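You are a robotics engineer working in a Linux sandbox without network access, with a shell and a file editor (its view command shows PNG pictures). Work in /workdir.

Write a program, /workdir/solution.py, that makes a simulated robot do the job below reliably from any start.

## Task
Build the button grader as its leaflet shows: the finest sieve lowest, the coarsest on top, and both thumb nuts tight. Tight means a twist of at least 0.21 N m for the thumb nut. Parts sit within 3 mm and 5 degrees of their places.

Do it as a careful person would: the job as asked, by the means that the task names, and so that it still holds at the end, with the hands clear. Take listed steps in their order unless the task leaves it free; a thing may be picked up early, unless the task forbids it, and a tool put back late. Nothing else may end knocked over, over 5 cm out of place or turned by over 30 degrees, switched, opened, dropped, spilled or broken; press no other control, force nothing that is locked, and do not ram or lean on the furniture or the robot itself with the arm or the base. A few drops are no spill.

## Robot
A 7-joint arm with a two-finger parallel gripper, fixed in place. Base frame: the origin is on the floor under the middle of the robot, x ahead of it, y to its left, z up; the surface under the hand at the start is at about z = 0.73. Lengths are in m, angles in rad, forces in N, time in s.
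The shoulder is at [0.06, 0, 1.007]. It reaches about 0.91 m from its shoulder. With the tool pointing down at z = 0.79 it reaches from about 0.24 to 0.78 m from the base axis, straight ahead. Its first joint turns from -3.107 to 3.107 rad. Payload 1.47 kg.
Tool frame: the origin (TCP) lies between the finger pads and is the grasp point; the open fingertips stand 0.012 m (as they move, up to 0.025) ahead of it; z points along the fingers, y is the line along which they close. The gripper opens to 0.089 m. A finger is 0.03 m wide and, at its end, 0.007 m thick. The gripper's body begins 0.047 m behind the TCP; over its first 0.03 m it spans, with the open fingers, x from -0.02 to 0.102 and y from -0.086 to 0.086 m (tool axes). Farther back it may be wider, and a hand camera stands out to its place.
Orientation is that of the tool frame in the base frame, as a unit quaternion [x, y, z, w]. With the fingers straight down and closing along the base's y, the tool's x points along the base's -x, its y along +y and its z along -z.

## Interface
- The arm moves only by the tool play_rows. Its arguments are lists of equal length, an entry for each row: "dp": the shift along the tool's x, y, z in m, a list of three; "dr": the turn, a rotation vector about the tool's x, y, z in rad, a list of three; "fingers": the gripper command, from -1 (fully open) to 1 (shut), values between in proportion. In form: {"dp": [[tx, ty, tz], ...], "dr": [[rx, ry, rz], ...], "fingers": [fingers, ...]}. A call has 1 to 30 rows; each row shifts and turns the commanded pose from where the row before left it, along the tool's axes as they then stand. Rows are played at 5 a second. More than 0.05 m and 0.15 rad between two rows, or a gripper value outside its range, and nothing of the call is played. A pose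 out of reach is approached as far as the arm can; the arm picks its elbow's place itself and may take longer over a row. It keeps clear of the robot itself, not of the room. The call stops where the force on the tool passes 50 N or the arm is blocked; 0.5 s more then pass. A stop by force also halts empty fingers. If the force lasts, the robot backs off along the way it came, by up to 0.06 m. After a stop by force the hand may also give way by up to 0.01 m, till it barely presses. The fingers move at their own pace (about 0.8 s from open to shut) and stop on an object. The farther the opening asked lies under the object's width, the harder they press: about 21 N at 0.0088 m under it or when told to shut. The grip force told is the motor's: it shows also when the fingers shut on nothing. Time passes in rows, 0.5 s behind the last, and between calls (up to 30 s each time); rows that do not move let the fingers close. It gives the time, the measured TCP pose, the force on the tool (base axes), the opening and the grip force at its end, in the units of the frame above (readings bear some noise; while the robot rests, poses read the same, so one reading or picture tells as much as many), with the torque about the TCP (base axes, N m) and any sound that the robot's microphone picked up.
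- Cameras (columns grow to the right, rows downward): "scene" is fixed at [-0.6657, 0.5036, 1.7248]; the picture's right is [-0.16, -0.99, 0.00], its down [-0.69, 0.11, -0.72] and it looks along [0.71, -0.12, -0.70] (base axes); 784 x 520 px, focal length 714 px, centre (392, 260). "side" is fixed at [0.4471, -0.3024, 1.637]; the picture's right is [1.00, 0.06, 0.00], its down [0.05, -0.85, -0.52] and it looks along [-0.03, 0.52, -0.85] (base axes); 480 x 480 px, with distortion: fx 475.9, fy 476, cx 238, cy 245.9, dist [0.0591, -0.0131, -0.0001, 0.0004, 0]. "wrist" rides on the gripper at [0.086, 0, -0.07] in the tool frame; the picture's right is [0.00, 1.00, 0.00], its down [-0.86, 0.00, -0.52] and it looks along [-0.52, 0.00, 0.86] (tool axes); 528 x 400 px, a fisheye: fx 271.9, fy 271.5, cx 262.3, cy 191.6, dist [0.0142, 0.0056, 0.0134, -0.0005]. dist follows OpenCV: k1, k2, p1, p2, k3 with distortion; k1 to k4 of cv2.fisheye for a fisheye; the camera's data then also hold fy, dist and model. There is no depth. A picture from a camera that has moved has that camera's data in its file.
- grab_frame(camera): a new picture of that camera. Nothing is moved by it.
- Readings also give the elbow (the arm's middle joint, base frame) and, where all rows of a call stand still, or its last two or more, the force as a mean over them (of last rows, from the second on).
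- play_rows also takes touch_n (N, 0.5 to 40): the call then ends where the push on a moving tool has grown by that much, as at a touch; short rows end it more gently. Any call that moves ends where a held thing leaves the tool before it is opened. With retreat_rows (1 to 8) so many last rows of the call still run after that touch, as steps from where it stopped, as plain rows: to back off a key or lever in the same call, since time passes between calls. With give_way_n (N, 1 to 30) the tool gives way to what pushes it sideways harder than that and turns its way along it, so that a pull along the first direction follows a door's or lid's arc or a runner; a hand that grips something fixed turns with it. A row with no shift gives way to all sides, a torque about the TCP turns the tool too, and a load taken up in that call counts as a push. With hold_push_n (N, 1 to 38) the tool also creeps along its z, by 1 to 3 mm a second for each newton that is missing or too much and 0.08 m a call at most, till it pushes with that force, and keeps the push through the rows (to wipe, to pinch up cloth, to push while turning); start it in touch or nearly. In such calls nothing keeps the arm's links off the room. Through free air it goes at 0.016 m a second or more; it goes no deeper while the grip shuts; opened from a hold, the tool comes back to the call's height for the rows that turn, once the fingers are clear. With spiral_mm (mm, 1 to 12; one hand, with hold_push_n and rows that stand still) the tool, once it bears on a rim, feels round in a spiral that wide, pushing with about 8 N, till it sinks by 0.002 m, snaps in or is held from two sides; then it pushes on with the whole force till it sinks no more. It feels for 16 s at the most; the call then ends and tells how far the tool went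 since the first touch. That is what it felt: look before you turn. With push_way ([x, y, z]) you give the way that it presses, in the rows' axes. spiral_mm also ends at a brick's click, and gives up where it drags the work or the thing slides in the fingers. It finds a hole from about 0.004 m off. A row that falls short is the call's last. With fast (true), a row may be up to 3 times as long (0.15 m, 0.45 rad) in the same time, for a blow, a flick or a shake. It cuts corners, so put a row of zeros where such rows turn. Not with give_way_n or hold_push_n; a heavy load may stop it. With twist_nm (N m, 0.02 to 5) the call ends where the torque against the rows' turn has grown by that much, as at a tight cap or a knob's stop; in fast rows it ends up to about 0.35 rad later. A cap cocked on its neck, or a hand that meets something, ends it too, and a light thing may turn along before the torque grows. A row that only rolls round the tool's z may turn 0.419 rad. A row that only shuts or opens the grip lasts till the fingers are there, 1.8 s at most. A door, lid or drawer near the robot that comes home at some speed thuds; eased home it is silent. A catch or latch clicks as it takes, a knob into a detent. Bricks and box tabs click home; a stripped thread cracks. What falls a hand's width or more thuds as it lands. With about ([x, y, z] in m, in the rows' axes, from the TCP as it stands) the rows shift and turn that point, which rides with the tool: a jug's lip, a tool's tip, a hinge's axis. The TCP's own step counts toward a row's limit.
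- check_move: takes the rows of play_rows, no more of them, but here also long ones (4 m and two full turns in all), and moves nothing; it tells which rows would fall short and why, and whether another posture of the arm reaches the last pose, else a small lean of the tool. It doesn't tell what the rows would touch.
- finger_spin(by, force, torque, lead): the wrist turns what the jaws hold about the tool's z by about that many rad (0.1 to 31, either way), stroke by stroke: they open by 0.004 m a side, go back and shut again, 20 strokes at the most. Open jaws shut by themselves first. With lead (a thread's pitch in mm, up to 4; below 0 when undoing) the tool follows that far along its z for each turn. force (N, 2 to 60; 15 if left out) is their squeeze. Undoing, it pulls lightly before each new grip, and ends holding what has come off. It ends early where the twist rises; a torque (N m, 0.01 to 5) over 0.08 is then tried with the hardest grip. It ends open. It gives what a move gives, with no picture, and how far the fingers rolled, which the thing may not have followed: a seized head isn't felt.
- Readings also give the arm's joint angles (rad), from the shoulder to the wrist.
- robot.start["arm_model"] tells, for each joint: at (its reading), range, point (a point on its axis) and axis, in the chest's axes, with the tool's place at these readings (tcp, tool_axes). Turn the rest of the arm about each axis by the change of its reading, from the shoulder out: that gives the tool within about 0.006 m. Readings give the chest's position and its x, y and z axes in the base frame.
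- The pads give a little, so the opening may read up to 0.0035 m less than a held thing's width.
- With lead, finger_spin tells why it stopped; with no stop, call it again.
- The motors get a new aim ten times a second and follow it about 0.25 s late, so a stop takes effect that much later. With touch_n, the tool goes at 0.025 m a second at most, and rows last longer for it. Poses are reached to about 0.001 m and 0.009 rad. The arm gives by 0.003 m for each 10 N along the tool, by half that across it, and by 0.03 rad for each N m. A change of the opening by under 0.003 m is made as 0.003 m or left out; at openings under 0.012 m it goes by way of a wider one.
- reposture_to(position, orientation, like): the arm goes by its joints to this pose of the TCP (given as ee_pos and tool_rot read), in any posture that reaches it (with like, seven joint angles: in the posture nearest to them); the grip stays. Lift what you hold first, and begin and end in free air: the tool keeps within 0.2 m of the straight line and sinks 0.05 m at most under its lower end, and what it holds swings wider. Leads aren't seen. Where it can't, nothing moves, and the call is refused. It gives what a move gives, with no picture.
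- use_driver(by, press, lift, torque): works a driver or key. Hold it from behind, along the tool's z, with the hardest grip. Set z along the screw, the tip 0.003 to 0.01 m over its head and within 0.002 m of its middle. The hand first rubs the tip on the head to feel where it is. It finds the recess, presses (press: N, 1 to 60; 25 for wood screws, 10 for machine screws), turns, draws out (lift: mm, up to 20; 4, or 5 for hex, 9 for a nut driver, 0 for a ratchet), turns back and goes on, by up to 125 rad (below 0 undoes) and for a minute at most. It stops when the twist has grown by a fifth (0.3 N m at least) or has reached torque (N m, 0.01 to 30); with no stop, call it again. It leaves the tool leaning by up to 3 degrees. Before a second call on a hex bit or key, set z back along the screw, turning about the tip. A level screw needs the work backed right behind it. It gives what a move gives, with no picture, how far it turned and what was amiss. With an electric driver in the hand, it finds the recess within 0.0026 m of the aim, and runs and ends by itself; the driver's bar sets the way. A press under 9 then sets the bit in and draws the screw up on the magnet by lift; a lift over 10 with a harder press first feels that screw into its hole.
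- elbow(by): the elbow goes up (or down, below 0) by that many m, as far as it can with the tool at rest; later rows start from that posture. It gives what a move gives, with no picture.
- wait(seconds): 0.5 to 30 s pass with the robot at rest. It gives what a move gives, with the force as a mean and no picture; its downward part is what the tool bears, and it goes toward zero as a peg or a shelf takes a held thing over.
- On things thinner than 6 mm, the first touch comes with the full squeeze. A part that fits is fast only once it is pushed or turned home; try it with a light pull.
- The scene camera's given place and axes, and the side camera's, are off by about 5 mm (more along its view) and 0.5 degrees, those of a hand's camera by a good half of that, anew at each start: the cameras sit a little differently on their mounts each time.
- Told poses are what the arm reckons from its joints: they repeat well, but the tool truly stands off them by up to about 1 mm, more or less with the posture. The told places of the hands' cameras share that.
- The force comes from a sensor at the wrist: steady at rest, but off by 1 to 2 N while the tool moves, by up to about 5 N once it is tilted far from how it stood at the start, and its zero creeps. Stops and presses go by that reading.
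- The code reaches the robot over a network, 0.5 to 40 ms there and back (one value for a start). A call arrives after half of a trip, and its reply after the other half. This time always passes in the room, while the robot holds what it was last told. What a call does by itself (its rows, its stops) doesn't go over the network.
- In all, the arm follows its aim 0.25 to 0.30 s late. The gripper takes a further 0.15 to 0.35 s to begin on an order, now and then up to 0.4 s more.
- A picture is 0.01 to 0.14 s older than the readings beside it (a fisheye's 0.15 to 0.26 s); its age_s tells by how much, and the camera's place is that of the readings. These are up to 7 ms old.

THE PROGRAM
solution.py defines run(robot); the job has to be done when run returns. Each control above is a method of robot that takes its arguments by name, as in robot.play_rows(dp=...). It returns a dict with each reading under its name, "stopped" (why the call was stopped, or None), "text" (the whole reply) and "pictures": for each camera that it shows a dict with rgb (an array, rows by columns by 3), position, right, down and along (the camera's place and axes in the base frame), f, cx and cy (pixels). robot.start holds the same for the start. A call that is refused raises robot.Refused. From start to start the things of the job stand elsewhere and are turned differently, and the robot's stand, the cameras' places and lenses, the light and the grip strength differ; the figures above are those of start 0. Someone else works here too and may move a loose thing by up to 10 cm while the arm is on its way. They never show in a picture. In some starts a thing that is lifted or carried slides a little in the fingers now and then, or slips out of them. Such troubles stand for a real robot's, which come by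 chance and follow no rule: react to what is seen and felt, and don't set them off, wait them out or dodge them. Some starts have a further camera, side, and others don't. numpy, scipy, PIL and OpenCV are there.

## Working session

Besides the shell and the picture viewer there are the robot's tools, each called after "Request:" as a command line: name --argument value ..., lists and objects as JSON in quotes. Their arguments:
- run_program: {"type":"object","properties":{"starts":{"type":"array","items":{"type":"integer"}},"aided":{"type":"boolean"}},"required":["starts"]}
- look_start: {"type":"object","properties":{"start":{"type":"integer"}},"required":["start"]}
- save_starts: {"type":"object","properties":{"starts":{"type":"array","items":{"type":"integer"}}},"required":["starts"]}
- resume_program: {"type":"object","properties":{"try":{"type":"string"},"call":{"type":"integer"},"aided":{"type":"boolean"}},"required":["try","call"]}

Start 0 reads:
time_s: 0.0
ee_pos: [0.3877, 0.2523, 1.0704]
tool_rot: [0.0, 1.0, -0.001, 0.0]
ft_force: [0.0, 0.0, 0.0]
moment: [0.0, 0.0, 0.0]
width: 0.0887
grasp_force: 0.1
joint angles: [0.719, -0.222, -0.056, 1.977, -0.014, 1.388, -2.473]
elbow: [0.0519, -0.011, 1.3039]
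chest position: [0.0001, 0.0001, 1.0071]
chest axes: [[1.0, 0.0, 0.0], [0.0, 1.0, 0.0], [0.0, 0.0, 1.0]]
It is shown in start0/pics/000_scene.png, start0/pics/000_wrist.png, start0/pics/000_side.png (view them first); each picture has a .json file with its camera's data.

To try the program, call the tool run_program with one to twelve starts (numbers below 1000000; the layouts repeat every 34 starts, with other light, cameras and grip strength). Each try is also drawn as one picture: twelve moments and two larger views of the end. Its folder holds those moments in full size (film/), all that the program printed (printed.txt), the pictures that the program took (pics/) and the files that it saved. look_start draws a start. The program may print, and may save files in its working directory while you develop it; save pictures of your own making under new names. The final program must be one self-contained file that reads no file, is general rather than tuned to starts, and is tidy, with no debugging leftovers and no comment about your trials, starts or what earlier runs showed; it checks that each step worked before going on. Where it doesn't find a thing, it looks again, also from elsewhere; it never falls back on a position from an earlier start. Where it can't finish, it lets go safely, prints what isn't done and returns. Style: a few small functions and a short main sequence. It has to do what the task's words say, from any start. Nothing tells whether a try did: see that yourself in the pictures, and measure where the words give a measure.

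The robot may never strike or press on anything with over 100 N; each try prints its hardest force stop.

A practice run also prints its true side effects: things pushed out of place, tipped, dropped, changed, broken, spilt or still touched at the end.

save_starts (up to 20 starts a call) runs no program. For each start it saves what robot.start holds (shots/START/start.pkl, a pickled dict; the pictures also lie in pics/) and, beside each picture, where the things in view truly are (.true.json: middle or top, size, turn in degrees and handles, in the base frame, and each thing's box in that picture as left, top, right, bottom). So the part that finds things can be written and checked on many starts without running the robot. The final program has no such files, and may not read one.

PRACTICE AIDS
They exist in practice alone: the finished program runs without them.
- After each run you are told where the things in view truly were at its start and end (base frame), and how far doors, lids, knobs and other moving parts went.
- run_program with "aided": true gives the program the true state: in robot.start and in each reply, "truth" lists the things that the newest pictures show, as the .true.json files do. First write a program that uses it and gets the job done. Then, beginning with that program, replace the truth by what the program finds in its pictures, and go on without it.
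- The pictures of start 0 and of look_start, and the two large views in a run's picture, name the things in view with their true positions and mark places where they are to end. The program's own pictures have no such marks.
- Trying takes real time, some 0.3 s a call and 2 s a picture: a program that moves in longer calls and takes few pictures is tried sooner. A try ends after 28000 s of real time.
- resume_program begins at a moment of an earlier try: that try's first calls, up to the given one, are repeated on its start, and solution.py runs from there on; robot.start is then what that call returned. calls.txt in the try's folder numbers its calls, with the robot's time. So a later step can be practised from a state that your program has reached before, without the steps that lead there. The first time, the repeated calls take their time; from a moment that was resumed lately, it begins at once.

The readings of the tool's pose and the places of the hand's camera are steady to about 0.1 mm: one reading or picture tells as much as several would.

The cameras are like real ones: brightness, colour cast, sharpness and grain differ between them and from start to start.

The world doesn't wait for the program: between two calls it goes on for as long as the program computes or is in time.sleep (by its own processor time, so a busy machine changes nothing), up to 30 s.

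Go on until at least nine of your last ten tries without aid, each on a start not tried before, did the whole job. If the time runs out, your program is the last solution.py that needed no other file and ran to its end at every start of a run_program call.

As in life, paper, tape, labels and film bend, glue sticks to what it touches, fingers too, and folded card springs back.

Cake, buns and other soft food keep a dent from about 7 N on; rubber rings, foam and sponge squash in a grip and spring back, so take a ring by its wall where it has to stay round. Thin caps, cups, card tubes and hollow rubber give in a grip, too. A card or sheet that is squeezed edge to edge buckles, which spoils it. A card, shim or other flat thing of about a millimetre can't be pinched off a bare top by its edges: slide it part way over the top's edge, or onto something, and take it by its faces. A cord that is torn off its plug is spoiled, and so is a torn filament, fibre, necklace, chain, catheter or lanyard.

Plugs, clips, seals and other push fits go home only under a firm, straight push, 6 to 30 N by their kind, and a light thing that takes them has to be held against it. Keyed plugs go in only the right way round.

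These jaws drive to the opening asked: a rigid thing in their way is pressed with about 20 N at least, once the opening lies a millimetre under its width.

```bash
cd /workdir; ls -laR . | head -50; cat start0/pics/*.json; nproc; free -g; python3 -c "import cv2, scipy, numpy; print(cv2.__version__, scipy.__version__, numpy.__version__)"
```

```text
.:
total 16
drwxr-xr-x  4 agent agent 4096 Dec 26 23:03 .
drwxr-xr-x 22 root  root  4096 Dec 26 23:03 ..
drwxr-xr-x  2 agent agent 4096 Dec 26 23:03 pics
drwxr-xr-x  3 agent agent 4096 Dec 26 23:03 start0

./pics:
total 8
drwxr-xr-x 2 agent agent 4096 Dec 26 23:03 .
drwxr-xr-x 4 agent agent 4096 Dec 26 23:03 ..

./start0:
total 12
drwxr-xr-x 3 agent agent 4096 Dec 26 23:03 .
drwxr-xr-x 4 agent agent 4096 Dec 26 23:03 ..
drwxr-xr-x 2 agent agent 4096 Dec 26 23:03 pics

./start0/pics:
total 1292
drwxr-xr-x 2 agent agent   4096 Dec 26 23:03 .
drwxr-xr-x 3 agent agent   4096 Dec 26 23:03 ..
-rw-r--r-- 1 agent agent    198 Jan  1  1970 000_scene.json
-rw-r--r-- 1 agent agent 620898 Jan  1  1970 000_scene.png
-rw-r--r-- 1 agent agent    275 Jan  1  1970 000_side.json
-rw-r--r-- 1 agent agent 349267 Jan  1  1970 000_side.png
-rw-r--r-- 1 agent agent    273 Jan  1  1970 000_wrist.json
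-rw-r--r-- 1 agent agent 323643 Jan  1  1970 000_wrist.png
{"position": [-0.6657, 0.5036, 1.7248], "right": [-0.162, -0.9868, 0.0], "down": [-0.6894, 0.1132, -0.7155], "along": [0.706, -0.1159, -0.6986], "f": 714.3, "cx": 392.0, "cy": 260.0, "age_s": 0.124}{"position": [0.4471, -0.3024, 1.637], "right": [0.9982, 0.0601, 0.0], "down": [0.0512, -0.8505, -0.5235], "along": [-0.0315, 0.5226, -0.852], "f": 475.9, "cx": 238.0, "cy": 245.9, "fy": 476.0, "dist": [0.0591, -0.0131, -0.0001, 0.0004, 0], "model": "radial", "age_s": 0.126}{"position": [0.3015, 0.2528, 1.1404], "right": [-0.0007, 1.0, -0.0011], "down": [0.8557, 0.0011, 0.5174], "along": [0.5174, -0.0006, -0.8557], "f": 271.9, "cx": 262.3, "cy": 191.6, "fy": 271.5, "dist": [0.0142, 0.0056, 0.0134, -0.0005], "model": "fisheye", "age_s": 0.185}2
               total        used        free      shared  buff/cache   available
Mem:               3           0           3           0           0           3
Swap:              0           0           0
4.12.0 1.16.1 2.3.5
```

View /workdir/start0/pics/000_scene.png

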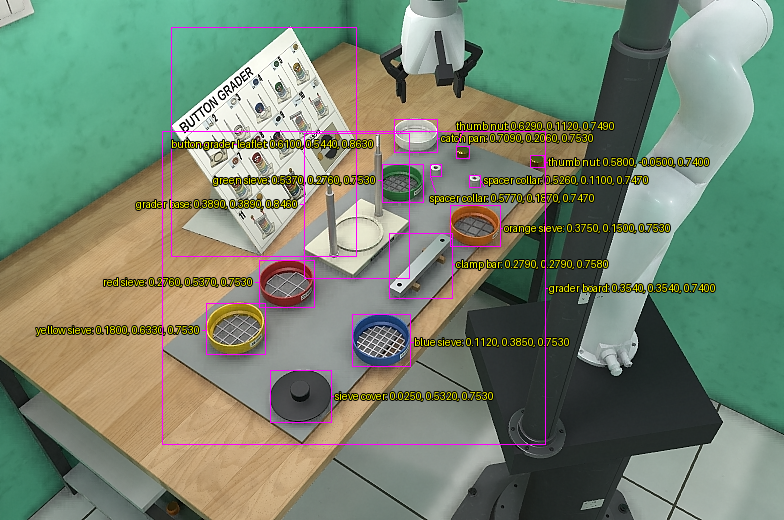

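View /workdir/start0/pics/000_wrist.png

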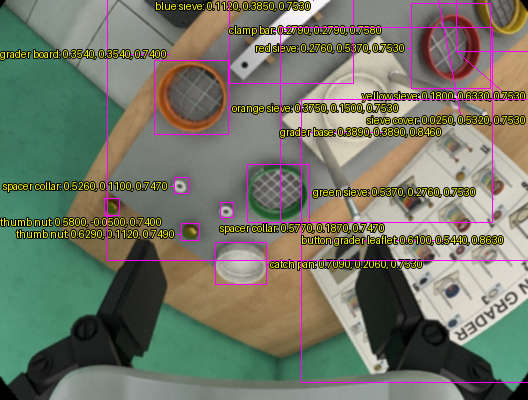

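View /workdir/start0/pics/000_side.png

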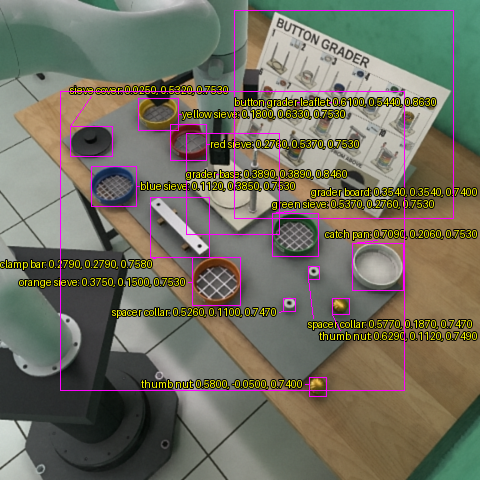

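Request:
save_starts --starts '[0,1,2,3,4,5,6,7,8,9,10,11,12,13,14,15,16,17,18,19]'

```text
shots/0: start.pkl, pics/000_scene.true.json, pics/000_wrist.true.json, pics/000_side.true.json
shots/1: start.pkl, pics/000_scene.true.json, pics/000_wrist.true.json, pics/000_side.true.json
shots/2: start.pkl, pics/000_scene.true.json, pics/000_wrist.true.json, pics/000_side.true.json
shots/3: start.pkl, pics/000_scene.true.json, pics/000_wrist.true.json, pics/000_side.true.json
shots/4: start.pkl, pics/000_scene.true.json, pics/000_wrist.true.json, pics/000_side.true.json
shots/5: start.pkl, pics/000_scene.true.json, pics/000_wrist.true.json, pics/000_side.true.json
shots/6: start.pkl, pics/000_scene.true.json, pics/000_wrist.true.json, pics/000_side.true.json
shots/7: start.pkl, pics/000_scene.true.json, pics/000_wrist.true.json, pics/000_side.true.json
shots/8: start.pkl, pics/000_scene.true.json, pics/000_wrist.true.json, pics/000_side.true.json
shots/9: start.pkl, pics/000_scene.true.json, pics/000_wrist.true.json, pics/000_side.true.json
shots/10: start.pkl, pics/000_scene.true.json, pics/000_wrist.true.json, pics/000_side.true.json
shots/11: start.pkl, pics/000_scene.true.json, pics/000_wrist.true.json, pics/000_side.true.json
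shots/12: start.pkl, pics/000_scene.true.json, pics/000_wrist.true.json, pics/000_side.true.json
shots/13: start.pkl, pics/000_scene.true.json, pics/000_wrist.true.json, pics/000_side.true.json
shots/14: start.pkl, pics/000_scene.true.json, pics/000_wrist.true.json, pics/000_side.true.json
shots/15: start.pkl, pics/000_scene.true.json, pics/000_wrist.true.json, pics/000_side.true.json
shots/16: start.pkl, pics/000_scene.true.json, pics/000_wrist.true.json, pics/000_side.true.json
shots/17: start.pkl, pics/000_scene.true.json, pics/000_wrist.true.json, pics/000_side.true.json
shots/18: start.pkl, pics/000_scene.true.json, pics/000_wrist.true.json, pics/000_side.true.json
shots/19: start.pkl, pics/000_scene.true.json, pics/000_wrist.true.json, pics/000_side.true.json
```

```bash
cd /workdir; ls shots/0 shots/0/pics; cat shots/0/pics/000_scene.true.json; echo; python3 -c "
import pickle
s=pickle.load(open('shots/0/start.pkl','rb'))
for k,v in s.items():
    if k=='pictures':
        for c,p in v.items():
            print(c,{a:(b if a!='rgb' else b.shape) for a,b in p.items()})
    else: print(k,repr(v))
"
```

```text
shots/0:
pics
start.pkl

shots/0/pics:
000_scene.json
000_scene.png
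000_scene.true.json
000_side.json
000_side.png
000_side.true.json
000_wrist.json
000_wrist.png
000_wrist.true.json
{"time_s": 0.0, "things": [{"name": "catch pan", "centre": [0.709, 0.206, 0.753], "size": [0.101, 0.101, 0.028], "yaw": 129.0, "tilt": 0, "foot_top_z": [0.739, 0.767], "box": [394, 119, 437, 152]}, {"name": "blue sieve", "centre": [0.112, 0.385, 0.753], "size": [0.101, 0.101, 0.028], "yaw": -42.0, "tilt": 0, "foot_top_z": [0.739, 0.767], "box": [352, 314, 410, 366]}, {"name": "green sieve", "centre": [0.537, 0.276, 0.753], "size": [0.101, 0.101, 0.028], "yaw": -45.0, "tilt": 0, "foot_top_z": [0.739, 0.767], "box": [382, 164, 423, 202]}, {"name": "yellow sieve", "centre": [0.18, 0.633, 0.753], "size": [0.101, 0.101, 0.028], "yaw": -45.0, "tilt": 0, "foot_top_z": [0.739, 0.767], "box": [206, 303, 265, 354]}, {"name": "orange sieve", "centre": [0.375, 0.15, 0.753], "size": [0.101, 0.101, 0.028], "yaw": -41.0, "tilt": 0, "foot_top_z": [0.739, 0.767], "box": [450, 205, 500, 246]}, {"name": "red sieve", "centre": [0.276, 0.537, 0.753], "size": [0.101, 0.101, 0.028], "yaw": -45.0, "tilt": 0, "foot_top_z": [0.739, 0.767], "box": [259, 260, 314, 307]}, {"name": "sieve cover", "centre": [0.025, 0.532, 0.753], "size": [0.1, 0.1, 0.028], "yaw": 173.0, "tilt": 0, "foot_top_z": [0.739, 0.767], "box": [270, 370, 331, 422]}, {"name": "clamp bar", "centre": [0.279, 0.279, 0.758], "size": [0.18, 0.026, 0.014], "yaw": -45.0, "tilt": 0, "foot_top_z": [0.751, 0.765], "box": [389, 233, 452, 298]}, {"name": "spacer collar", "centre": [0.526, 0.11, 0.747], "size": [0.022, 0.022, 0.016], "yaw": -31.0, "tilt": 0, "foot_top_z": [0.739, 0.755], "box": [469, 175, 480, 187]}, {"name": "spacer collar", "centre": [0.577, 0.187, 0.747], "size": [0.022, 0.022, 0.016], "yaw": -44.0, "tilt": 0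, "foot_top_z": [0.739, 0.755], "box": [430, 164, 441, 176]}, {"name": "thumb nut", "centre": [0.629, 0.112, 0.749], "size": [0.03, 0.03, 0.02], "yaw": -105.0, "tilt": 0, "foot_top_z": [0.739, 0.759], "box": [456, 146, 469, 158]}, {"name": "thumb nut", "centre": [0.58, -0.05, 0.74], "size": [0.03, 0.03, 0.02], "yaw": 28.0, "tilt": 0, "foot_top_z": [0.73, 0.75], "box": [530, 155, 544, 167]}, {"name": "grader base", "centre": [0.389, 0.389, 0.846], "size": [0.19, 0.125, 0.214], "yaw": -45.0, "tilt": 0, "foot_top_z": [0.739, 0.953], "box": [304, 133, 409, 278]}, {"name": "grader board", "centre": [0.354, 0.354, 0.74], "size": [0.84, 0.32, 0.021], "yaw": -45.0, "tilt": 0, "foot_top_z": [0.73, 0.751], "box": [162, 131, 545, 444]}, {"name": "button grader leaflet", "centre": [0.61, 0.544, 0.863], "size": [0.42, 0.193, 0.265], "yaw": -34.0, "tilt": 0, "foot_top_z": [0.73, 0.995], "box": [171, 27, 356, 256]}]}
stopped None
text 'time_s: 0.0\nee_pos: [0.3877, 0.2523, 1.0704]\ntool_rot: [0.0, 1.0, -0.001, 0.0]\nft_force: [0.0, 0.0, 0.0]\nmoment: [0.0, 0.0, 0.0]\nwidth: 0.0887\ngrasp_force: 0.1\njoint angles: [0.719, -0.222, -0.056, 1.977, -0.014, 1.388, -2.473]\nelbow: [0.0519, -0.011, 1.3039]\nchest position: [0.0001, 0.0001, 1.0071]\nchest axes: [[1.0, 0.0, 0.0], [0.0, 1.0, 0.0], [0.0, 0.0, 1.0]]'
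time_s 0.0
ee_pos [0.3877, 0.2523, 1.0704]
tool_rot [0.0, 1.0, -0.001, 0.0]
ft_force [0.0, 0.0, 0.0]
moment [0.0, 0.0, 0.0]
width 0.0887
grasp_force 0.1
joint angles [0.719, -0.222, -0.056, 1.977, -0.014, 1.388, -2.473]
elbow [0.0519, -0.011, 1.3039]
chest position [0.0001, 0.0001, 1.0071]
chest axes [[1.0, 0.0, 0.0], [0.0, 1.0, 0.0], [0.0, 0.0, 1.0]]
scene {'position': array([-0.6657,  0.5036,  1.7248]), 'right': array([-0.162 , -0.9868,  0.    ]), 'down': array([-0.6894,  0.1132, -0.7155]), 'along': array([ 0.706 , -0.1159, -0.6986]), 'f': 714.3, 'cx': 392.0, 'cy': 260.0, 'age_s': 0.124, 'rgb': (520, 784, 3)}
wrist {'position': array([0.3015, 0.2528, 1.1404]), 'right': array([-7.0e-04,  1.0e+00, -1.1e-03]), 'down': array([0.8557, 0.0011, 0.5174]), 'along': array([ 5.174e-01, -6.000e-04, -8.557e-01]), 'f': 271.9, 'cx': 262.3, 'cy': 191.6, 'fy': 271.5, 'dist': array([ 0.0142,  0.0056,  0.0134, -0.0005]), 'model': 'fisheye', 'age_s': 0.185, 'rgb': (400, 528, 3)}
side {'position': array([ 0.4471, -0.3024,  1.637 ]), 'right': array([0.9982, 0.0601, 0.    ]), 'down': array([ 0.0512, -0.8505, -0.5235]), 'along': array([-0.0315,  0.5226, -0.852 ]), 'f': 475.9, 'cx': 238.0, 'cy': 245.9, 'fy': 476.0, 'dist': array([ 0.0591, -0.0131, -0.0001,  0.0004,  0.    ]), 'model': 'radial', 'age_s': 0.126, 'rgb': (480, 480, 3)}
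arm_model {'at': [0.7196, -0.22131, -0.05533, 1.97711, -0.01344, 1.38666, -2.47366], 'range': [[-3.05433, 3.05433], [-2.02458, 2.05949], [-3.05433, 3.05433], [-0.05236, 3.15905], [-3.05433, 3.05433], [-1.65806, 3.10669], [-3.05433, 3.05433]], 'point': [[0.06, 0.0, 0.0], [0.06, 0.0, 0.0], [0.0116, -0.0424, 0.2859], [0.052, -0.0109, 0.2974], [0.3281, 0.2057, 0.3104], [0.3281, 0.2057, 0.3104], [0.3878, 0.2526, 0.2133]], 'axis': [[0.0, 0.0, 1.0], [-0.6591, 0.7521, 0.0], [-0.1651, -0.1447, 0.9756], [-0.6174, 0.7866, 0.0122], [0.7718, 0.6086, -0.1843], [-0.6194, 0.7851, -0.001], [-0.0004, -0.0016, -1.0]], 'slides': [False, False, False, False, False, False, False], 'tcp': [0.3877, 0.2524, 0.0635], 'tool_axes': [[-1.0, 0.0, 0.0004], [0.0, 1.0, -0.0016], [-0.0004, -0.0016, -1.0]]}
```

Request:
save_starts --starts '[20,21,22,23,24,25,26,27,28,29,30,31,32,33]'

```text
shots/20: start.pkl, pics/000_scene.true.json, pics/000_wrist.true.json, pics/000_side.true.json
shots/21: start.pkl, pics/000_scene.true.json, pics/000_wrist.true.json, pics/000_side.true.json
shots/22: start.pkl, pics/000_scene.true.json, pics/000_wrist.true.json, pics/000_side.true.json
shots/23: start.pkl, pics/000_scene.true.json, pics/000_wrist.true.json, pics/000_side.true.json
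shots/24: start.pkl, pics/000_scene.true.json, pics/000_wrist.true.json, pics/000_side.true.json
shots/25: start.pkl, pics/000_scene.true.json, pics/000_wrist.true.json, pics/000_side.true.json
shots/26: start.pkl, pics/000_scene.true.json, pics/000_wrist.true.json, pics/000_side.true.json
shots/27: start.pkl, pics/000_scene.true.json, pics/000_wrist.true.json, pics/000_side.true.json
shots/28: start.pkl, pics/000_scene.true.json, pics/000_wrist.true.json, pics/000_side.true.json
shots/29: start.pkl, pics/000_scene.true.json, pics/000_wrist.true.json, pics/000_side.true.json
shots/30: start.pkl, pics/000_scene.true.json, pics/000_wrist.true.json, pics/000_side.true.json
shots/31: start.pkl, pics/000_scene.true.json, pics/000_wrist.true.json, pics/000_side.true.json
shots/32: start.pkl, pics/000_scene.true.json, pics/000_wrist.true.json, pics/000_side.true.json
shots/33: start.pkl, pics/000_scene.true.json, pics/000_wrist.true.json, pics/000_side.true.json
```

```bash
cd /workdir; mkdir -p dev; cat > dev/mont.py <<'E'
import cv2, numpy as np, sys
def mont(files, cols, out, scale=1.0, labels=None):
    ims=[cv2.imread(f) if isinstance(f,str) else f for f in files]
    h=max(i.shape[0] for i in ims if i is not None); w=max(i.shape[1] for i in ims if i is not None)
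    rows=(len(ims)+cols-1)//cols
    M=np.zeros((rows*h,cols*w,3),np.uint8)
    for k,i in enumerate(ims):
        if i is None: continue
        M[k//cols*h:k//cols*h+i.shape[0],k%cols*w:k%cols*w+i.shape[1]]=i
        if labels: cv2.putText(M,str(labels[k]),(k%cols*w+5,k//cols*h+20),0,0.7,(0,0,255),2)
    if scale!=1: M=cv2.resize(M,None,fx=scale,fy=scale,interpolation=cv2.INTER_AREA if scale<1 else cv2.INTER_CUBIC)
    cv2.imwrite(out,M)
E
cd dev; python3 -c "
from mont import *
for j in range(0,34,6):
    r=list(range(j,min(34,j+6)))
    mont([f'../shots/{i}/pics/000_scene.png' for i in r],2,f'sc{j}.png',1,r)
"
cd ..; python3 -c "
import json,pickle,glob
for i in range(34):
    s=pickle.load(open(f'shots/{i}/start.pkl','rb'))
    T={}
    print('==',i,s['ee_pos'],s['tool_rot'],s['chest position'],s['joint angles'])
    for c in ['scene','wrist','side']:
        t=json.load(open(f'shots/{i}/pics/000_{c}.true.json'))['things']
        for x in t: T[(x['name'],tuple(x['centre']))]=x
    for k in sorted(T): x=T[k]; print('   ',x['name'],x['centre'],x['size'],x['yaw'],x['tilt'])
" > dev/all.txt; head -130 dev/all.txt
```

```text
== 0 [0.3877, 0.2523, 1.0704] [0.0, 1.0, -0.001, 0.0] [0.0001, 0.0001, 1.0071] [0.719, -0.222, -0.056, 1.977, -0.014, 1.388, -2.473]
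    blue sieve [0.112, 0.385, 0.753] [0.101, 0.101, 0.028] -42.0 0
    button grader leaflet [0.61, 0.544, 0.863] [0.42, 0.193, 0.265] -34.0 0
    catch pan [0.709, 0.206, 0.753] [0.101, 0.101, 0.028] 129.0 0
    clamp bar [0.279, 0.279, 0.758] [0.18, 0.026, 0.014] -45.0 0
    grader base [0.389, 0.389, 0.846] [0.19, 0.125, 0.214] -45.0 0
    grader board [0.354, 0.354, 0.74] [0.84, 0.32, 0.021] -45.0 0
    green sieve [0.537, 0.276, 0.753] [0.101, 0.101, 0.028] -45.0 0
    orange sieve [0.375, 0.15, 0.753] [0.101, 0.101, 0.028] -41.0 0
    red sieve [0.276, 0.537, 0.753] [0.101, 0.101, 0.028] -45.0 0
    sieve cover [0.025, 0.532, 0.753] [0.1, 0.1, 0.028] 173.0 0
    spacer collar [0.526, 0.11, 0.747] [0.022, 0.022, 0.016] -31.0 0
    spacer collar [0.577, 0.187, 0.747] [0.022, 0.022, 0.016] -44.0 0
    thumb nut [0.58, -0.05, 0.74] [0.03, 0.03, 0.02] 28.0 0
    thumb nut [0.629, 0.112, 0.749] [0.03, 0.03, 0.02] -105.0 0
    yellow sieve [0.18, 0.633, 0.753] [0.101, 0.101, 0.028] -45.0 0
== 1 [0.448, 0.1161, 1.0299] [0.0, 1.0, 0.0, 0.0] [0.0001, -0.0, 1.0071] [1.639, -0.642, -1.049, 2.086, -0.552, 1.436, -2.368]
    blue sieve [0.233, 0.433, 0.753] [0.101, 0.101, 0.028] -8.0 0
    catch pan [0.804, 0.175, 0.753] [0.101, 0.101, 0.028] -59.0 0
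    clamp bar [0.385, 0.315, 0.758] [0.18, 0.026, 0.014] -45.0 0
    grader base [0.495, 0.424, 0.846] [0.19, 0.125, 0.214] -45.0 0
    grader board [0.46, 0.389, 0.74] [0.84, 0.32, 0.021] -45.0 0
    green sieve [0.643, 0.311, 0.753] [0.101, 0.101, 0.028] -45.0 0
    orange sieve [0.541, 0.209, 0.753] [0.101, 0.101, 0.028] -45.0 0
    red sieve [0.382, 0.573, 0.753] [0.101, 0.101, 0.028] -45.0 0
    sieve cover [0.113, 0.542, 0.753] [0.1, 0.1, 0.028] 26.0 0
    spacer collar [0.547, 0.092, 0.747] [0.022, 0.022, 0.016] -104.0 0
    spacer collar [0.755, 0.263, 0.747] [0.022, 0.022, 0.016] -17.0 0
    thumb nut [0.706, 0.213, 0.749] [0.03, 0.03, 0.02] 30.0 0
    thumb nut [0.748, 0.051, 0.74] [0.03, 0.03, 0.02] -30.0 0
    yellow sieve [0.286, 0.668, 0.753] [0.101, 0.101, 0.028] -45.0 0
== 2 [0.0483, 0.3857, 1.0594] [-0.001, 1.0, -0.002, 0.0] [0.0, 0.0, 1.0072] [1.593, -0.314, 0.005, 2.094, 0.002, 1.363, -1.543]
    blue sieve [0.229, 0.423, 0.753] [0.101, 0.101, 0.028] -122.0 0
    catch pan [0.832, 0.256, 0.752] [0.101, 0.101, 0.028] -106.0 10
    clamp bar [0.385, 0.315, 0.758] [0.18, 0.026, 0.014] -45.0 0
    green sieve [0.643, 0.311, 0.753] [0.101, 0.101, 0.028] -45.0 0
    orange sieve [0.503, 0.178, 0.753] [0.101, 0.101, 0.028] -126.0 0
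    red sieve [0.382, 0.573, 0.753] [0.101, 0.101, 0.028] -45.0 0
    sieve cover [0.127, 0.566, 0.753] [0.1, 0.1, 0.028] 3.0 0
    spacer collar [0.604, 0.211, 0.747] [0.022, 0.022, 0.016] -146.0 0
    spacer collar [0.665, 0.011, 0.747] [0.022, 0.022, 0.016] -21.0 0
    thumb nut [0.563, 0.106, 0.749] [0.03, 0.03, 0.02] 147.0 0
    thumb nut [0.786, 0.154, 0.749] [0.03, 0.03, 0.02] 114.0 0
    yellow sieve [0.286, 0.668, 0.753] [0.101, 0.101, 0.028] -45.0 0
== 3 [0.2081, 0.3927, 1.0185] [0.0, 1.0, 0.0, 0.0] [-0.0001, -0.0001, 1.007] [1.201, -0.195, 0.007, 2.101, 0.002, 1.236, -1.932]
    blue sieve [0.234, 0.333, 0.753] [0.101, 0.101, 0.028] 131.0 0
    catch pan [0.781, 0.164, 0.752] [0.101, 0.101, 0.028] -100.0 10
    clamp bar [0.35, 0.209, 0.758] [0.18, 0.026, 0.014] -45.0 0
    grader base [0.46, 0.318, 0.846] [0.19, 0.125, 0.214] -45.0 0
    grader board [0.424, 0.283, 0.74] [0.84, 0.32, 0.021] -45.0 0
    green sieve [0.608, 0.205, 0.753] [0.101, 0.101, 0.028] -45.0 0
    orange sieve [0.506, 0.103, 0.753] [0.101, 0.101, 0.028] -45.0 0
    red sieve [0.346, 0.467, 0.753] [0.101, 0.101, 0.028] -45.0 0
    sieve cover [0.126, 0.427, 0.753] [0.1, 0.1, 0.028] 78.0 0
    spacer collar [0.689, 0.074, 0.747] [0.022, 0.022, 0.016] 87.0 0
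    spacer collar [0.772, -0.006, 0.738] [0.022, 0.022, 0.016] -167.0 0
    thumb nut [0.583, -0.015, 0.749] [0.03, 0.03, 0.02] -98.0 0
    thumb nut [0.738, 0.049, 0.749] [0.03, 0.03, 0.02] 119.0 0
    yellow sieve [0.251, 0.562, 0.753] [0.101, 0.101, 0.028] -45.0 0
== 4 [0.4764, -0.0145, 1.0903] [0.0, 1.0, 0.0, 0.0] [0.0, 0.0001, 1.0071] [1.452, -0.654, -1.063, 1.871, -0.562, 1.62, -2.679]
    blue sieve [0.155, 0.346, 0.753] [0.101, 0.101, 0.028] 85.0 0
    catch pan [0.751, 0.197, 0.751] [0.101, 0.101, 0.028] -157.0 10
    clamp bar [0.315, 0.244, 0.758] [0.18, 0.026, 0.014] -45.0 0
    green sieve [0.573, 0.24, 0.753] [0.101, 0.101, 0.028] -45.0 0
    orange sieve [0.47, 0.138, 0.753] [0.101, 0.101, 0.028] -45.0 0
    red sieve [0.311, 0.502, 0.753] [0.101, 0.101, 0.028] -45.0 0
    sieve cover [0.113, 0.495, 0.753] [0.1, 0.1, 0.028] -45.0 0
    spacer collar [0.528, 0.072, 0.747] [0.022, 0.022, 0.016] -36.0 0
    spacer collar [0.623, 0.026, 0.747] [0.022, 0.022, 0.016] -118.0 0
    thumb nut [0.58, -0.073, 0.749] [0.03, 0.03, 0.02] 109.0 0
    thumb nut [0.586, -0.004, 0.749] [0.03, 0.03, 0.02] -141.0 0
    yellow sieve [0.216, 0.598, 0.753] [0.101, 0.101, 0.028] -45.0 0
== 5 [0.3945, 0.243, 1.0487] [-0.001, 1.0, 0.0, 0.0] [0.0001, 0.0001, 1.007] [0.803, -0.227, -0.155, 2.042, -0.037, 1.323, -2.484]
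    blue sieve [0.35, 0.12, 0.753] [0.101, 0.101, 0.028] 82.0 0
    catch pan [0.576, -0.396, 0.753] [0.101, 0.101, 0.028] 15.0 0
    clamp bar [0.345, -0.05, 0.758] [0.18, 0.026, 0.014] -90.0 0
    grader base [0.5, -0.05, 0.846] [0.19, 0.125, 0.214] -90.0 0
    grader board [0.45, -0.05, 0.74] [0.84, 0.32, 0.021] -90.0 0
    green sieve [0.525, -0.235, 0.753] [0.101, 0.101, 0.028] -90.0 0
    orange sieve [0.364, -0.244, 0.753] [0.101, 0.101, 0.028] -169.0 0
    red sieve [0.525, 0.135, 0.753] [0.101, 0.101, 0.028] -90.0 0
    sieve cover [0.38, 0.27, 0.753] [0.1, 0.1, 0.028] -90.0 0
    spacer collar [0.377, -0.455, 0.747] [0.022, 0.022, 0.016] -150.0 0
    spacer collar [0.469, -0.493, 0.738] [0.022, 0.022, 0.016] -154.0 0
    thumb nut [0.31, -0.457, 0.749] [0.03, 0.03, 0.02] 92.0 0
    thumb nut [0.427, -0.393, 0.749] [0.03, 0.03, 0.02] -175.0 0
    yellow sieve [0.525, 0.27, 0.753] [0.101, 0.101, 0.028] -90.0 0
== 6 [0.3815, 0.0874, 1.0598] [0.0, 1.0, 0.0, 0.0] [-0.0, 0.0, 1.0071] [1.189, -0.682, -0.661, 2.22, -0.398, 1.497, -2.466]
    blue sieve [0.161, 0.407, 0.753] [0.101, 0.101, 0.028] -117.0 0
    catch pan [0.74, 0.192, 0.753] [0.101, 0.101, 0.028] 164.0 0
    clamp bar [0.315, 0.315, 0.758] [0.18, 0.026, 0.014] -45.0 0
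    grader board [0.389, 0.389, 0.74] [0.84, 0.32, 0.021] -45.0 0
    green sieve [0.573, 0.311, 0.753] [0.101, 0.101, 0.028] -45.0 0
    orange sieve [0.47, 0.209, 0.753] [0.101, 0.101, 0.028] -45.0 0
    red sieve [0.311, 0.573, 0.753] [0.101, 0.101, 0.028] -45.0 0
    sieve cover [0.097, 0.573, 0.753] [0.1, 0.1, 0.028] 57.0 0
    spacer collar [0.539, 0.126, 0.747] [0.022, 0.022, 0.016] -82.0 0
    spacer collar [0.647, 0.142, 0.747] [0.022, 0.022, 0.016] -34.0 0
    thumb nut [0.521, 0.074, 0.749] [0.03, 0.03, 0.02] 39.0 0
    thumb nut [0.584, -0.006, 0.749] [0.03, 0.03, 0.02] 56.0 0
    yellow sieve [0.216, 0.668, 0.753] [0.101, 0.101, 0.028] -45.0 0
== 7 [0.1569, 0.419, 1.0935] [0.0, 1.0, 0.0, 0.0] [0.0, 0.0002, 1.007] [1.33, -0.161, 0.012, 1.852, 0.002, 1.45, -1.799]
    blue sieve [0.235, 0.402, 0.753] [0.101, 0.101, 0.028] -145.0 0
    catch pan [0.726, 0.084, 0.753] [0.101, 0.101, 0.028] -82.0 0
    clamp bar [0.35, 0.279, 0.758] [0.18, 0.026, 0.014] -45.0 0
    green sieve [0.608, 0.276, 0.753] [0.101, 0.101, 0.028] -45.0 0
    orange sieve [0.49, 0.125, 0.753] [0.101, 0.101, 0.028] -93.0 0
    red sieve [0.346, 0.537, 0.753] [0.101, 0.101, 0.028] -45.0 0
    sieve cover [0.127, 0.489, 0.753] [0.1, 0.1, 0.028] 142.0 0
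    spacer collar [0.701, 0.301, 0.747] [0.022, 0.022, 0.016] -41.0 0
    spacer collar [0.765, 0.197, 0.747] [0.022, 0.022, 0.016] -82.0 0
    thumb nut [0.618, 0.007, 0.749] [0.03, 0.03, 0.02] -42.0 0
    thumb nut [0.647, -0.054, 0.74] [0.03, 0.03, 0.02] -35.0 0
    yellow sieve [0.251, 0.633, 0.753] [0.101, 0.101, 0.028] -45.0 0
== 8 [0.1109, 0.4611, 1.0691] [-0.001, 1.0, 0.001, 0.001] [-0.0, -0.0, 1.0071] [1.443, -0.054, 0.016, 1.808, 0.0, 1.386, -1.682]
    blue sieve [0.263, 0.467, 0.753] [0.101, 0.101, 0.028] 145.0 0
    catch pan [0.739, 0.216, 0.753] [0.101, 0.101, 0.028] -45.0 0
    clamp bar [0.385, 0.315, 0.758] [0.18, 0.026, 0.014] -45.0 0
    green sieve [0.643, 0.311, 0.753] [0.101, 0.101, 0.028] -45.0 0
    orange sieve [0.525, 0.186, 0.753] [0.101, 0.101, 0.028] -19.0 0
    red sieve [0.382, 0.573, 0.753] [0.101, 0.101, 0.028] -45.0 0
    sieve cover [0.104, 0.566, 0.753] [0.1, 0.1, 0.028] -5.0 0
    spacer collar [0.591, 0.113, 0.747] [0.022, 0.022, 0.016] -91.0 0
    spacer collar [0.758, 0.051, 0.738] [0.022, 0.022, 0.016] 9.0 0
    thumb nut [0.633, 0.037, 0.749] [0.03, 0.03, 0.02] -6.0 0
    thumb nut [0.773, 0.129, 0.749] [0.03, 0.03, 0.02] 82.0 0
    yellow sieve [0.286, 0.668, 0.753] [0.101, 0.101, 0.028] -45.0 0
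== 9 [0.2907, 0.374, 1.0004] [0.0, 1.0, 0.001, 0.0] [0.0, -0.0, 1.007] [1.0, -0.122, 0.017, 2.079, 0.003, 1.183, -2.126]
    blue sieve [0.144, 0.433, 0.753] [0.101, 0.101, 0.028] 56.0 0
    button grader leaflet [0.526, 0.624, 0.863] [0.42, 0.193, 0.265] -46.0 0
```

View /workdir/dev/sc0.png

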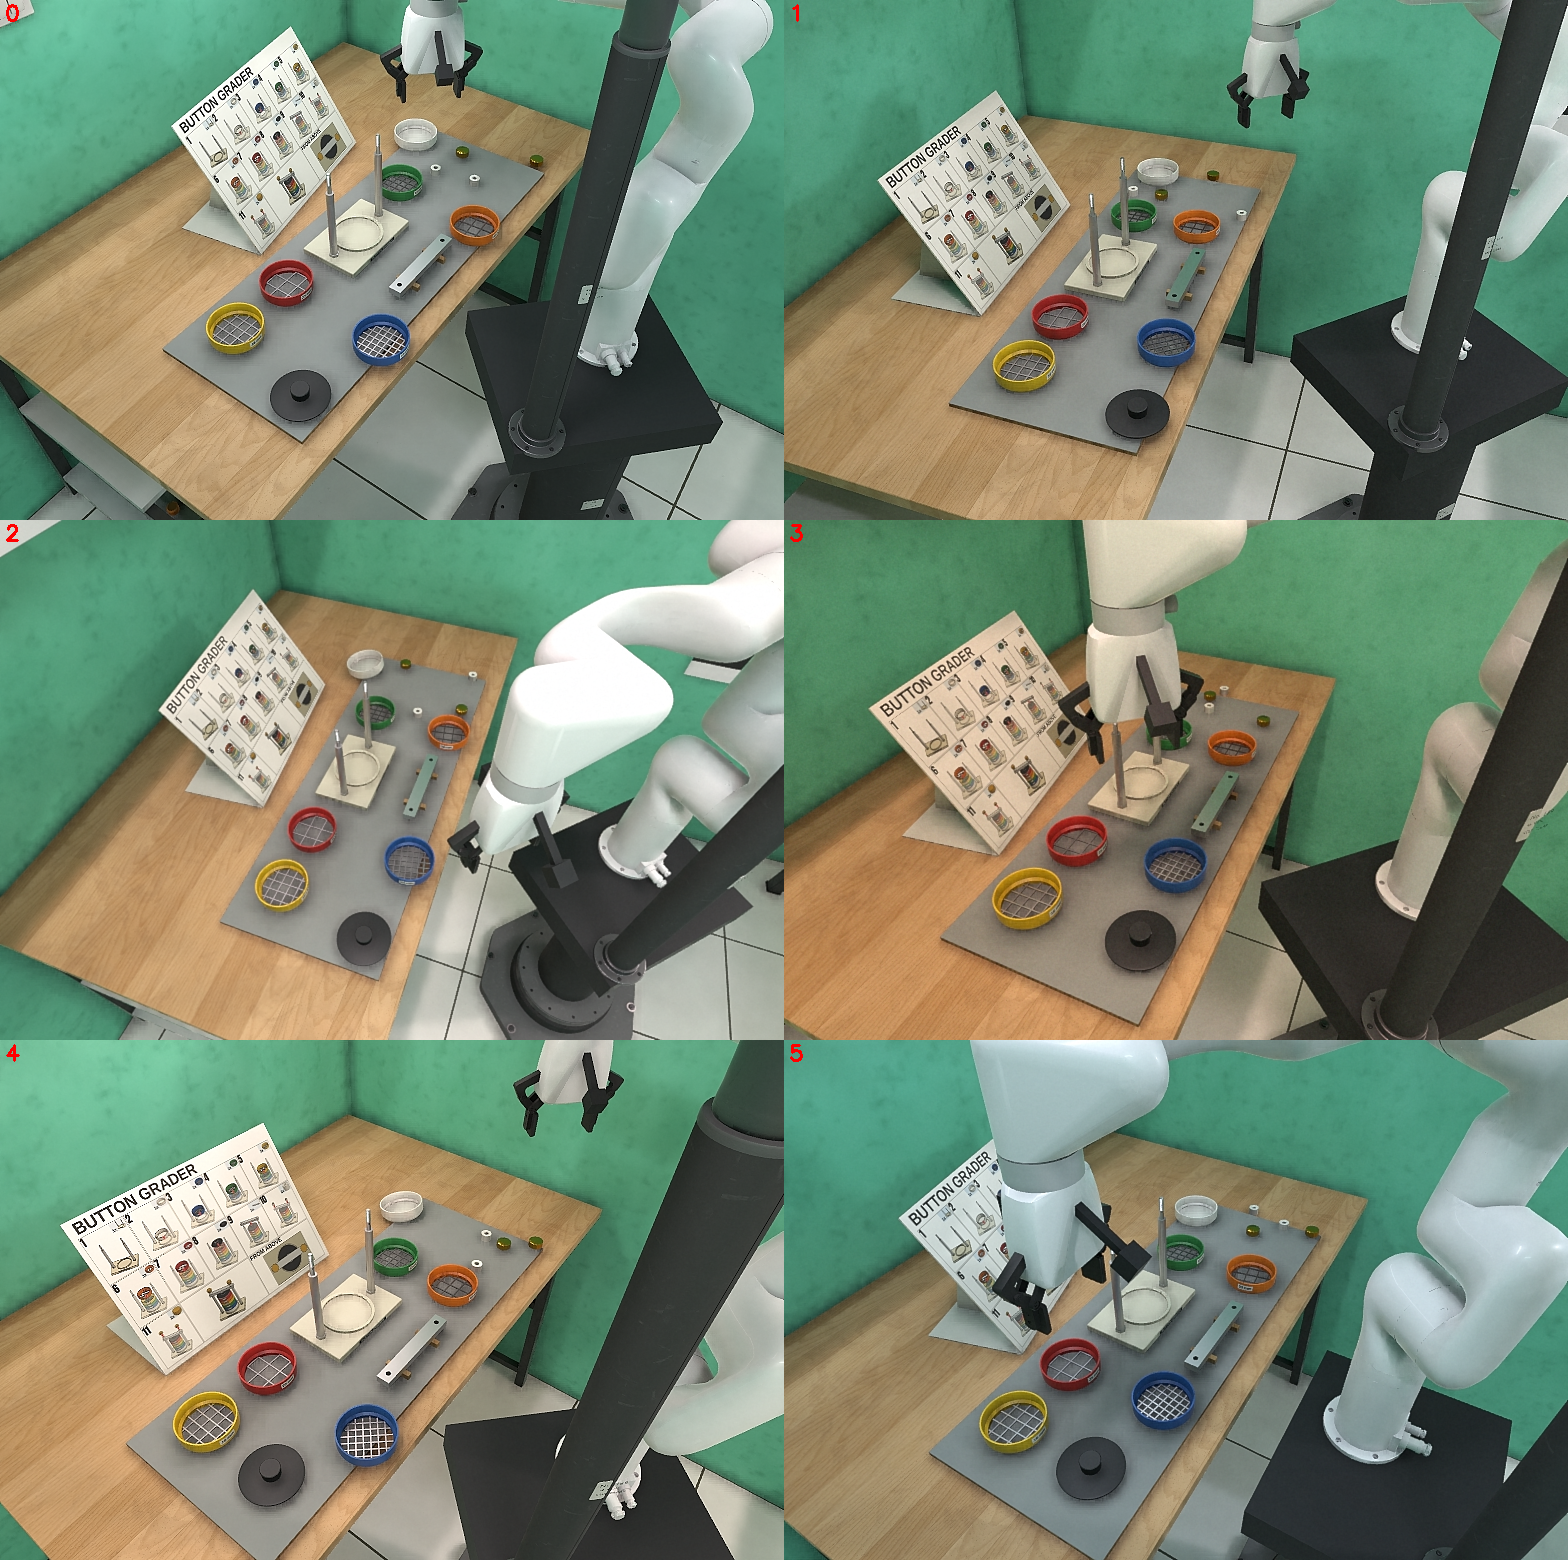

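```bash
cd /workdir; cat > dev/stats.py <<'E'
import json,pickle,glob,numpy as np
def truth(i):
    T={}
    for f in glob.glob(f'/workdir/shots/{i}/pics/*.true.json'):
        for x in json.load(open(f))['things']: T[(x['name'],tuple(x['centre']))]=x
    return [T[k] for k in sorted(T)]
if __name__=='__main__':
  for i in range(34):
    s=pickle.load(open(f'/workdir/shots/{i}/start.pkl','rb'))
    T=truth(i)
    bar=[x for x in T if x['name']=='clamp bar'][0]
    a=np.radians(bar['yaw']); ex=np.array([np.cos(a),np.sin(a)]); ey=np.array([-ex[1],ex[0]])
    o=np.array(bar['centre'][:2])+0.155*ey
    out=f"{i:2d} base {o.round(3)} {bar['yaw']:.0f} {'S' if 'side' in s['pictures'] else '-'} "
    for x in T:
        if x['name'] in('grader board','clamp bar'): continue
        d=np.array(x['centre'][:2])-o
        out+=f"{x['name'][:3]}({d@ex*1000:.0f},{d@ey*1000:.0f}"+(f",z{x['centre'][2]*1000:.0f}" if x['name'][:3] in('cat','thu','spa') else '')+(f",T{x['tilt']}" if x['tilt'] else '')+(f",y{x['yaw']-bar['yaw']:.0f}" if x['name'][:3] in('but','gra') else '')+") "
    print(out, 'maxr',round(max(np.hypot(*x['centre'][:2]) for x in T if x['name'][:3]!='but'),3))
E
python3 dev/stats.py; cd dev; python3 -c "
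import cv2
from mont import *
a=cv2.imread('../shots/4/pics/000_scene.png')[70:345,50:340]
b=cv2.imread('../shots/0/pics/000_side.png')[0:220,230:460]
mont([cv2.resize(a,None,fx=3.2,fy=3.2,interpolation=cv2.INTER_CUBIC),cv2.resize(b,None,fx=4,fy=4,interpolation=cv2.INTER_CUBIC)],2,'a.png')"
```

```text
 0 base [0.389 0.389] -45 S blu(-193,-198) but(47,266,y11) cat(356,97,z753) gra(0,1,y0) gre(185,25) ora(159,-178) red(-185,25) sie(-359,-156) spa(294,-100,z747) spa(276,-9,z747) thu(445,-175,z740) thu(366,-26,z749) yel(-320,25)  maxr 0.738
 1 base [0.495 0.425] -45 S blu(-191,-179) cat(395,42,z753) gra(1,-0,y0) gre(185,25) ora(185,-120) red(-185,25) sie(-353,-187) spa(272,-198,z747) spa(298,70,z747) thu(299,-0,z749) thu(443,-85,z740) yel(-320,25)  maxr 0.823
 2 base [0.495 0.425] -45 S blu(-187,-189) cat(358,119,z752,T10) gre(185,25) ora(180,-168) red(-185,25) sie(-360,-160) spa(228,-74,z747) spa(413,-172,z747) thu(274,-177,z749) thu(397,15,z749) yel(-320,25)  maxr 0.87
 3 base [0.46  0.319] -45 S blu(-170,-149) cat(337,118,z752,T10) gra(1,-0,y0) gre(185,25) ora(185,-120) red(-185,25) sie(-313,-159) spa(335,-11,z747) spa(450,-9,z738) thu(323,-149,z749) thu(387,6,z749) yel(-320,25)  maxr 0.798
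 4 base [0.425 0.354] -45 S blu(-185,-196) cat(342,120,z751,T10) gre(185,25) ora(185,-120) red(-185,25) sie(-320,-120) spa(272,-126,z747) spa(372,-91,z747) thu(412,-192,z749) thu(367,-139,z749) yel(-320,25)  maxr 0.776
 5 base [ 0.5  -0.05] -90 S blu(-170,-150) cat(346,76,z753) gra(0,-0,y0) gre(185,25) ora(194,-136) red(-185,25) sie(-320,-120) spa(405,-123,z747) spa(443,-31,z738) thu(407,-190,z749) thu(343,-73,z749) yel(-320,25)  maxr 0.699
 6 base [0.425 0.425] -45 S blu(-174,-199) cat(387,59,z753) gre(185,25) ora(185,-120) red(-185,25) sie(-337,-127) spa(292,-130,z747) spa(357,-43,z747) thu(316,-180,z749) thu(417,-192,z749) yel(-320,25)  maxr 0.765
 7 base [0.46  0.389] -45 S blu(-168,-149) cat(404,-27,z753) gre(185,25) ora(208,-165) red(-185,25) sie(-306,-164) spa(233,109,z747) spa(351,80,z747) thu(382,-158,z749) thu(445,-180,z740) yel(-320,25)  maxr 0.79
 8 base [0.495 0.425] -45 S blu(-194,-134) cat(320,25,z753) gre(185,25) ora(190,-147) red(-185,25) sie(-376,-176) spa(288,-152,z747) spa(450,-78,z738) thu(372,-176,z749) thu(406,-12,z749) yel(-320,25)  maxr 0.784
 9 base [0.389 0.389] -45 S blu(-204,-142) but(-69,264,y-1) cat(365,81,z753) gra(0,1,y0) gre(185,25) ora(197,-91) red(-185,25) sie(-341,-171) spa(233,-204,z747) spa(231,105,z747) thu(285,-191,z749) thu(430,-190,z742,T14) yel(-320,25)  maxr 0.729
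10 base [ 0.5 -0.1] -90 S blu(-169,-97) cat(412,56,z753) gra(0,-0,y0) gre(185,25) ora(185,-120) red(-185,25) sie(-371,-169) spa(428,-182,z743,T35) spa(261,-177,z747) thu(408,-132,z749) thu(271,-54,z749) yel(-320,25)  maxr 0.756
11 base [0.531 0.389] -45 S blu(-175,-148) cat(427,-202,z752,T10) gre(185,25) ora(175,-194) red(-185,25) sie(-359,-133) spa(404,-81,z747) spa(297,121,z742,T30) thu(248,-81,z749) thu(354,-106,z749) yel(-320,25)  maxr 0.867
12 base [0.46  0.319] -45 S blu(-185,-120) cat(402,35,z753) gra(1,-0,y0) gre(185,25) ora(178,-179) red(-185,25) sie(-349,-154) spa(261,-41,z747) spa(447,-57,z738) thu(279,-139,z749) thu(301,41,z749) yel(-320,25)  maxr 0.771
13 base [ 0.319 -0.389] -135 S blu(-185,-120) cat(330,97,z753) gra(1,-0,y0) gre(185,25) ora(186,-120) red(-185,25) sie(-317,-188) spa(349,-106,z747) spa(409,-21,z747) thu(376,-179,z749) thu(291,-197,z749) yel(-337,-43)  maxr 0.707
14 base [0.46  0.319] -45 S blu(-182,-188) cat(320,25,z753) gra(1,-0,y0) gre(185,25) ora(175,-168) red(-185,25) sie(-320,-120) spa(366,-204,z747) spa(443,-125,z741,T90) thu(323,-157,z749) thu(444,-56,z740) yel(-320,25)  maxr 0.735
15 base [0.389 0.389] -45 S blu(-181,-138) cat(361,39,z753) gre(185,25) ora(168,-98) red(-185,25) sie(-362,-161) spa(267,119,z743,T36) spa(316,140,z738) thu(325,-161,z749) thu(450,-76,z740) yel(-320,25)  maxr 0.758
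16 base [ 0.55 -0.15] -90 S blu(-189,-172) cat(359,97,z753) gre(185,25) ora(185,-120) red(-185,25) sie(-336,-142) spa(432,-189,z742,T27) spa(443,-141,z738) thu(369,-72,z749) thu(345,-7,z749) yel(-320,25)  maxr 0.823
17 base [0.495 0.283] -45 S blu(-208,-145) cat(395,55,z753) gra(0,1,y0) gre(185,25) ora(185,-120) red(-185,25) sie(-369,-137) spa(281,-55,z747) spa(412,-110,z747) thu(350,-184,z749) thu(283,67,z749) yel(-320,25)  maxr 0.814
18 base [0.531 0.389] -45 S blu(-184,-193) cat(313,67,z753) gra(-1,-0,y0) gre(185,25) ora(185,-120) red(-185,25) sie(-353,-174) spa(359,-202,z747) spa(404,-169,z747) thu(313,-126,z749) thu(402,-66,z749) yel(-320,25)  maxr 0.827
19 base [0.5  0.05] -90 S blu(-206,-162) cat(433,-0,z751,T9) gre(205,53) ora(188,-163) red(-185,25) sie(-369,-112) spa(443,-94,z741,T90) spa(400,-86,z747) thu(380,-184,z749) thu(312,-179,z749) yel(-320,25)  maxr 0.642
20 base [ 0.55 -0.05] -90 S blu(-185,-120) cat(351,15,z753) gra(0,-0,y0) gre(185,25) ora(196,-164) red(-185,25) sie(-305,-186) spa(366,-172,z747) spa(338,132,z741,T90) thu(448,-140,z740) thu(296,-103,z749) yel(-321,-63)  maxr 0.785
21 base [0.389 0.389] -45 S blu(-168,-193) cat(448,-70,z750,T7) gra(0,1,y0) gre(185,25) ora(174,-196) red(-185,25) sie(-372,-141) spa(351,-50,z747) spa(327,66,z747) thu(390,-204,z749) thu(419,22,z749) yel(-320,25)  maxr 0.709
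22 base [0.389 0.389] -45 S blu(-194,-165) cat(315,119,z752,T10) gra(0,1,y0) gre(185,25) ora(157,-155) red(-185,25) sie(-351,-159) spa(291,-146,z747) spa(417,-121,z747) thu(283,-66,z749) thu(438,-31,z744,T90) yel(-320,25)  maxr 0.739
23 base [0.389 0.46 ] -45 S blu(-185,-120) but(-134,240,y-2) cat(416,54,z753) gra(0,1,y0) gre(185,25) ora(185,-120) red(-185,25) sie(-355,-203) spa(368,-55,z747) spa(273,132,z738) thu(431,-93,z743,T37) thu(330,121,z742,T14) yel(-320,25)  maxr 0.773
24 base [0.531 0.389] -45 S blu(-185,-120) cat(387,63,z753) gre(185,25) ora(173,-130) red(-185,25) sie(-366,-108) spa(344,-197,z747) spa(441,-90,z741,T90) thu(432,-137,z741,T13) thu(418,-44,z749) yel(-320,25)  maxr 0.864
25 base [0.495 0.354] -45 S blu(-186,-184) cat(429,20,z752,T10) gra(0,1,y0) gre(185,25) ora(176,-146) red(-185,25) sie(-378,-151) spa(433,-204,z738) spa(412,-79,z747) thu(285,-192,z749) thu(313,-84,z749) yel(-320,25)  maxr 0.815
26 base [0.495 0.283] -45 S blu(-168,-142) cat(368,51,z753) gra(0,1,y0) gre(185,25) ora(177,-173) red(-185,25) sie(-361,-120) spa(445,-195,z738) spa(438,-64,z738) thu(328,-124,z749) thu(462,-122,z740,T180) yel(-320,25)  maxr 0.793
27 base [0.389 0.389] -45 S blu(-168,-182) but(15,259,y-2) cat(319,120,z751,T10) gra(0,1,y0) gre(185,25) ora(168,-151) red(-185,25) sie(-319,-143) spa(347,-166,z747) spa(450,-50,z738) thu(284,-110,z749) thu(400,-144,z749) yel(-320,25)  maxr 0.742
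28 base [0.46  0.389] -45 S blu(-182,-147) cat(401,80,z753) gre(185,25) ora(177,-149) red(-185,25) sie(-342,-136) spa(429,-199,z743,T35) spa(407,-58,z747) thu(298,-103,z749) thu(312,-20,z749) yel(-320,25)  maxr 0.816
29 base [0.46  0.319] -45 S blu(-185,-176) cat(448,-139,z750,T7) gra(1,-0,y0) gre(185,25) ora(185,-120) red(-185,25) sie(-333,-192) spa(401,-11,z747) spa(446,-37,z738) thu(343,-144,z749) thu(221,108,z749) yel(-333,-55)  maxr 0.749
30 base [0.566 0.354] -45 S blu(-199,-158) cat(379,20,z753) gra(0,1,y0) gre(185,25) ora(197,-172) red(-185,25) sie(-356,-186) spa(219,-53,z747) spa(310,108,z747) thu(309,-197,z749) thu(271,-65,z749) yel(-320,25)  maxr 0.886
31 base [0.495 0.425] -45 S blu(-171,-202) cat(386,81,z753) gra(1,-0,y0) gre(185,25) ora(185,-120) red(-185,25) sie(-362,-117) spa(402,-161,z747) spa(351,-55,z747) thu(284,-120,z749) thu(409,-64,z749) yel(-320,25)  maxr 0.851
32 base [0.425 0.354] -45 S blu(-188,-175) cat(324,-40,z753) gre(185,25) ora(166,-96) red(-185,25) sie(-330,-170) spa(276,-202,z747) spa(443,1,z741,T90) thu(319,-154,z749) thu(419,-198,z749) yel(-320,25)  maxr 0.739
33 base [0.531 0.389] -45 S blu(-197,-161) cat(361,76,z753) gra(-1,-0,y0) gre(185,25) ora(175,-158) red(-185,25) sie(-334,-173) spa(274,-161,z747) spa(419,-135,z747) thu(346,-69,z749) thu(264,63,z749) yel(-320,25)  maxr 0.86
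```

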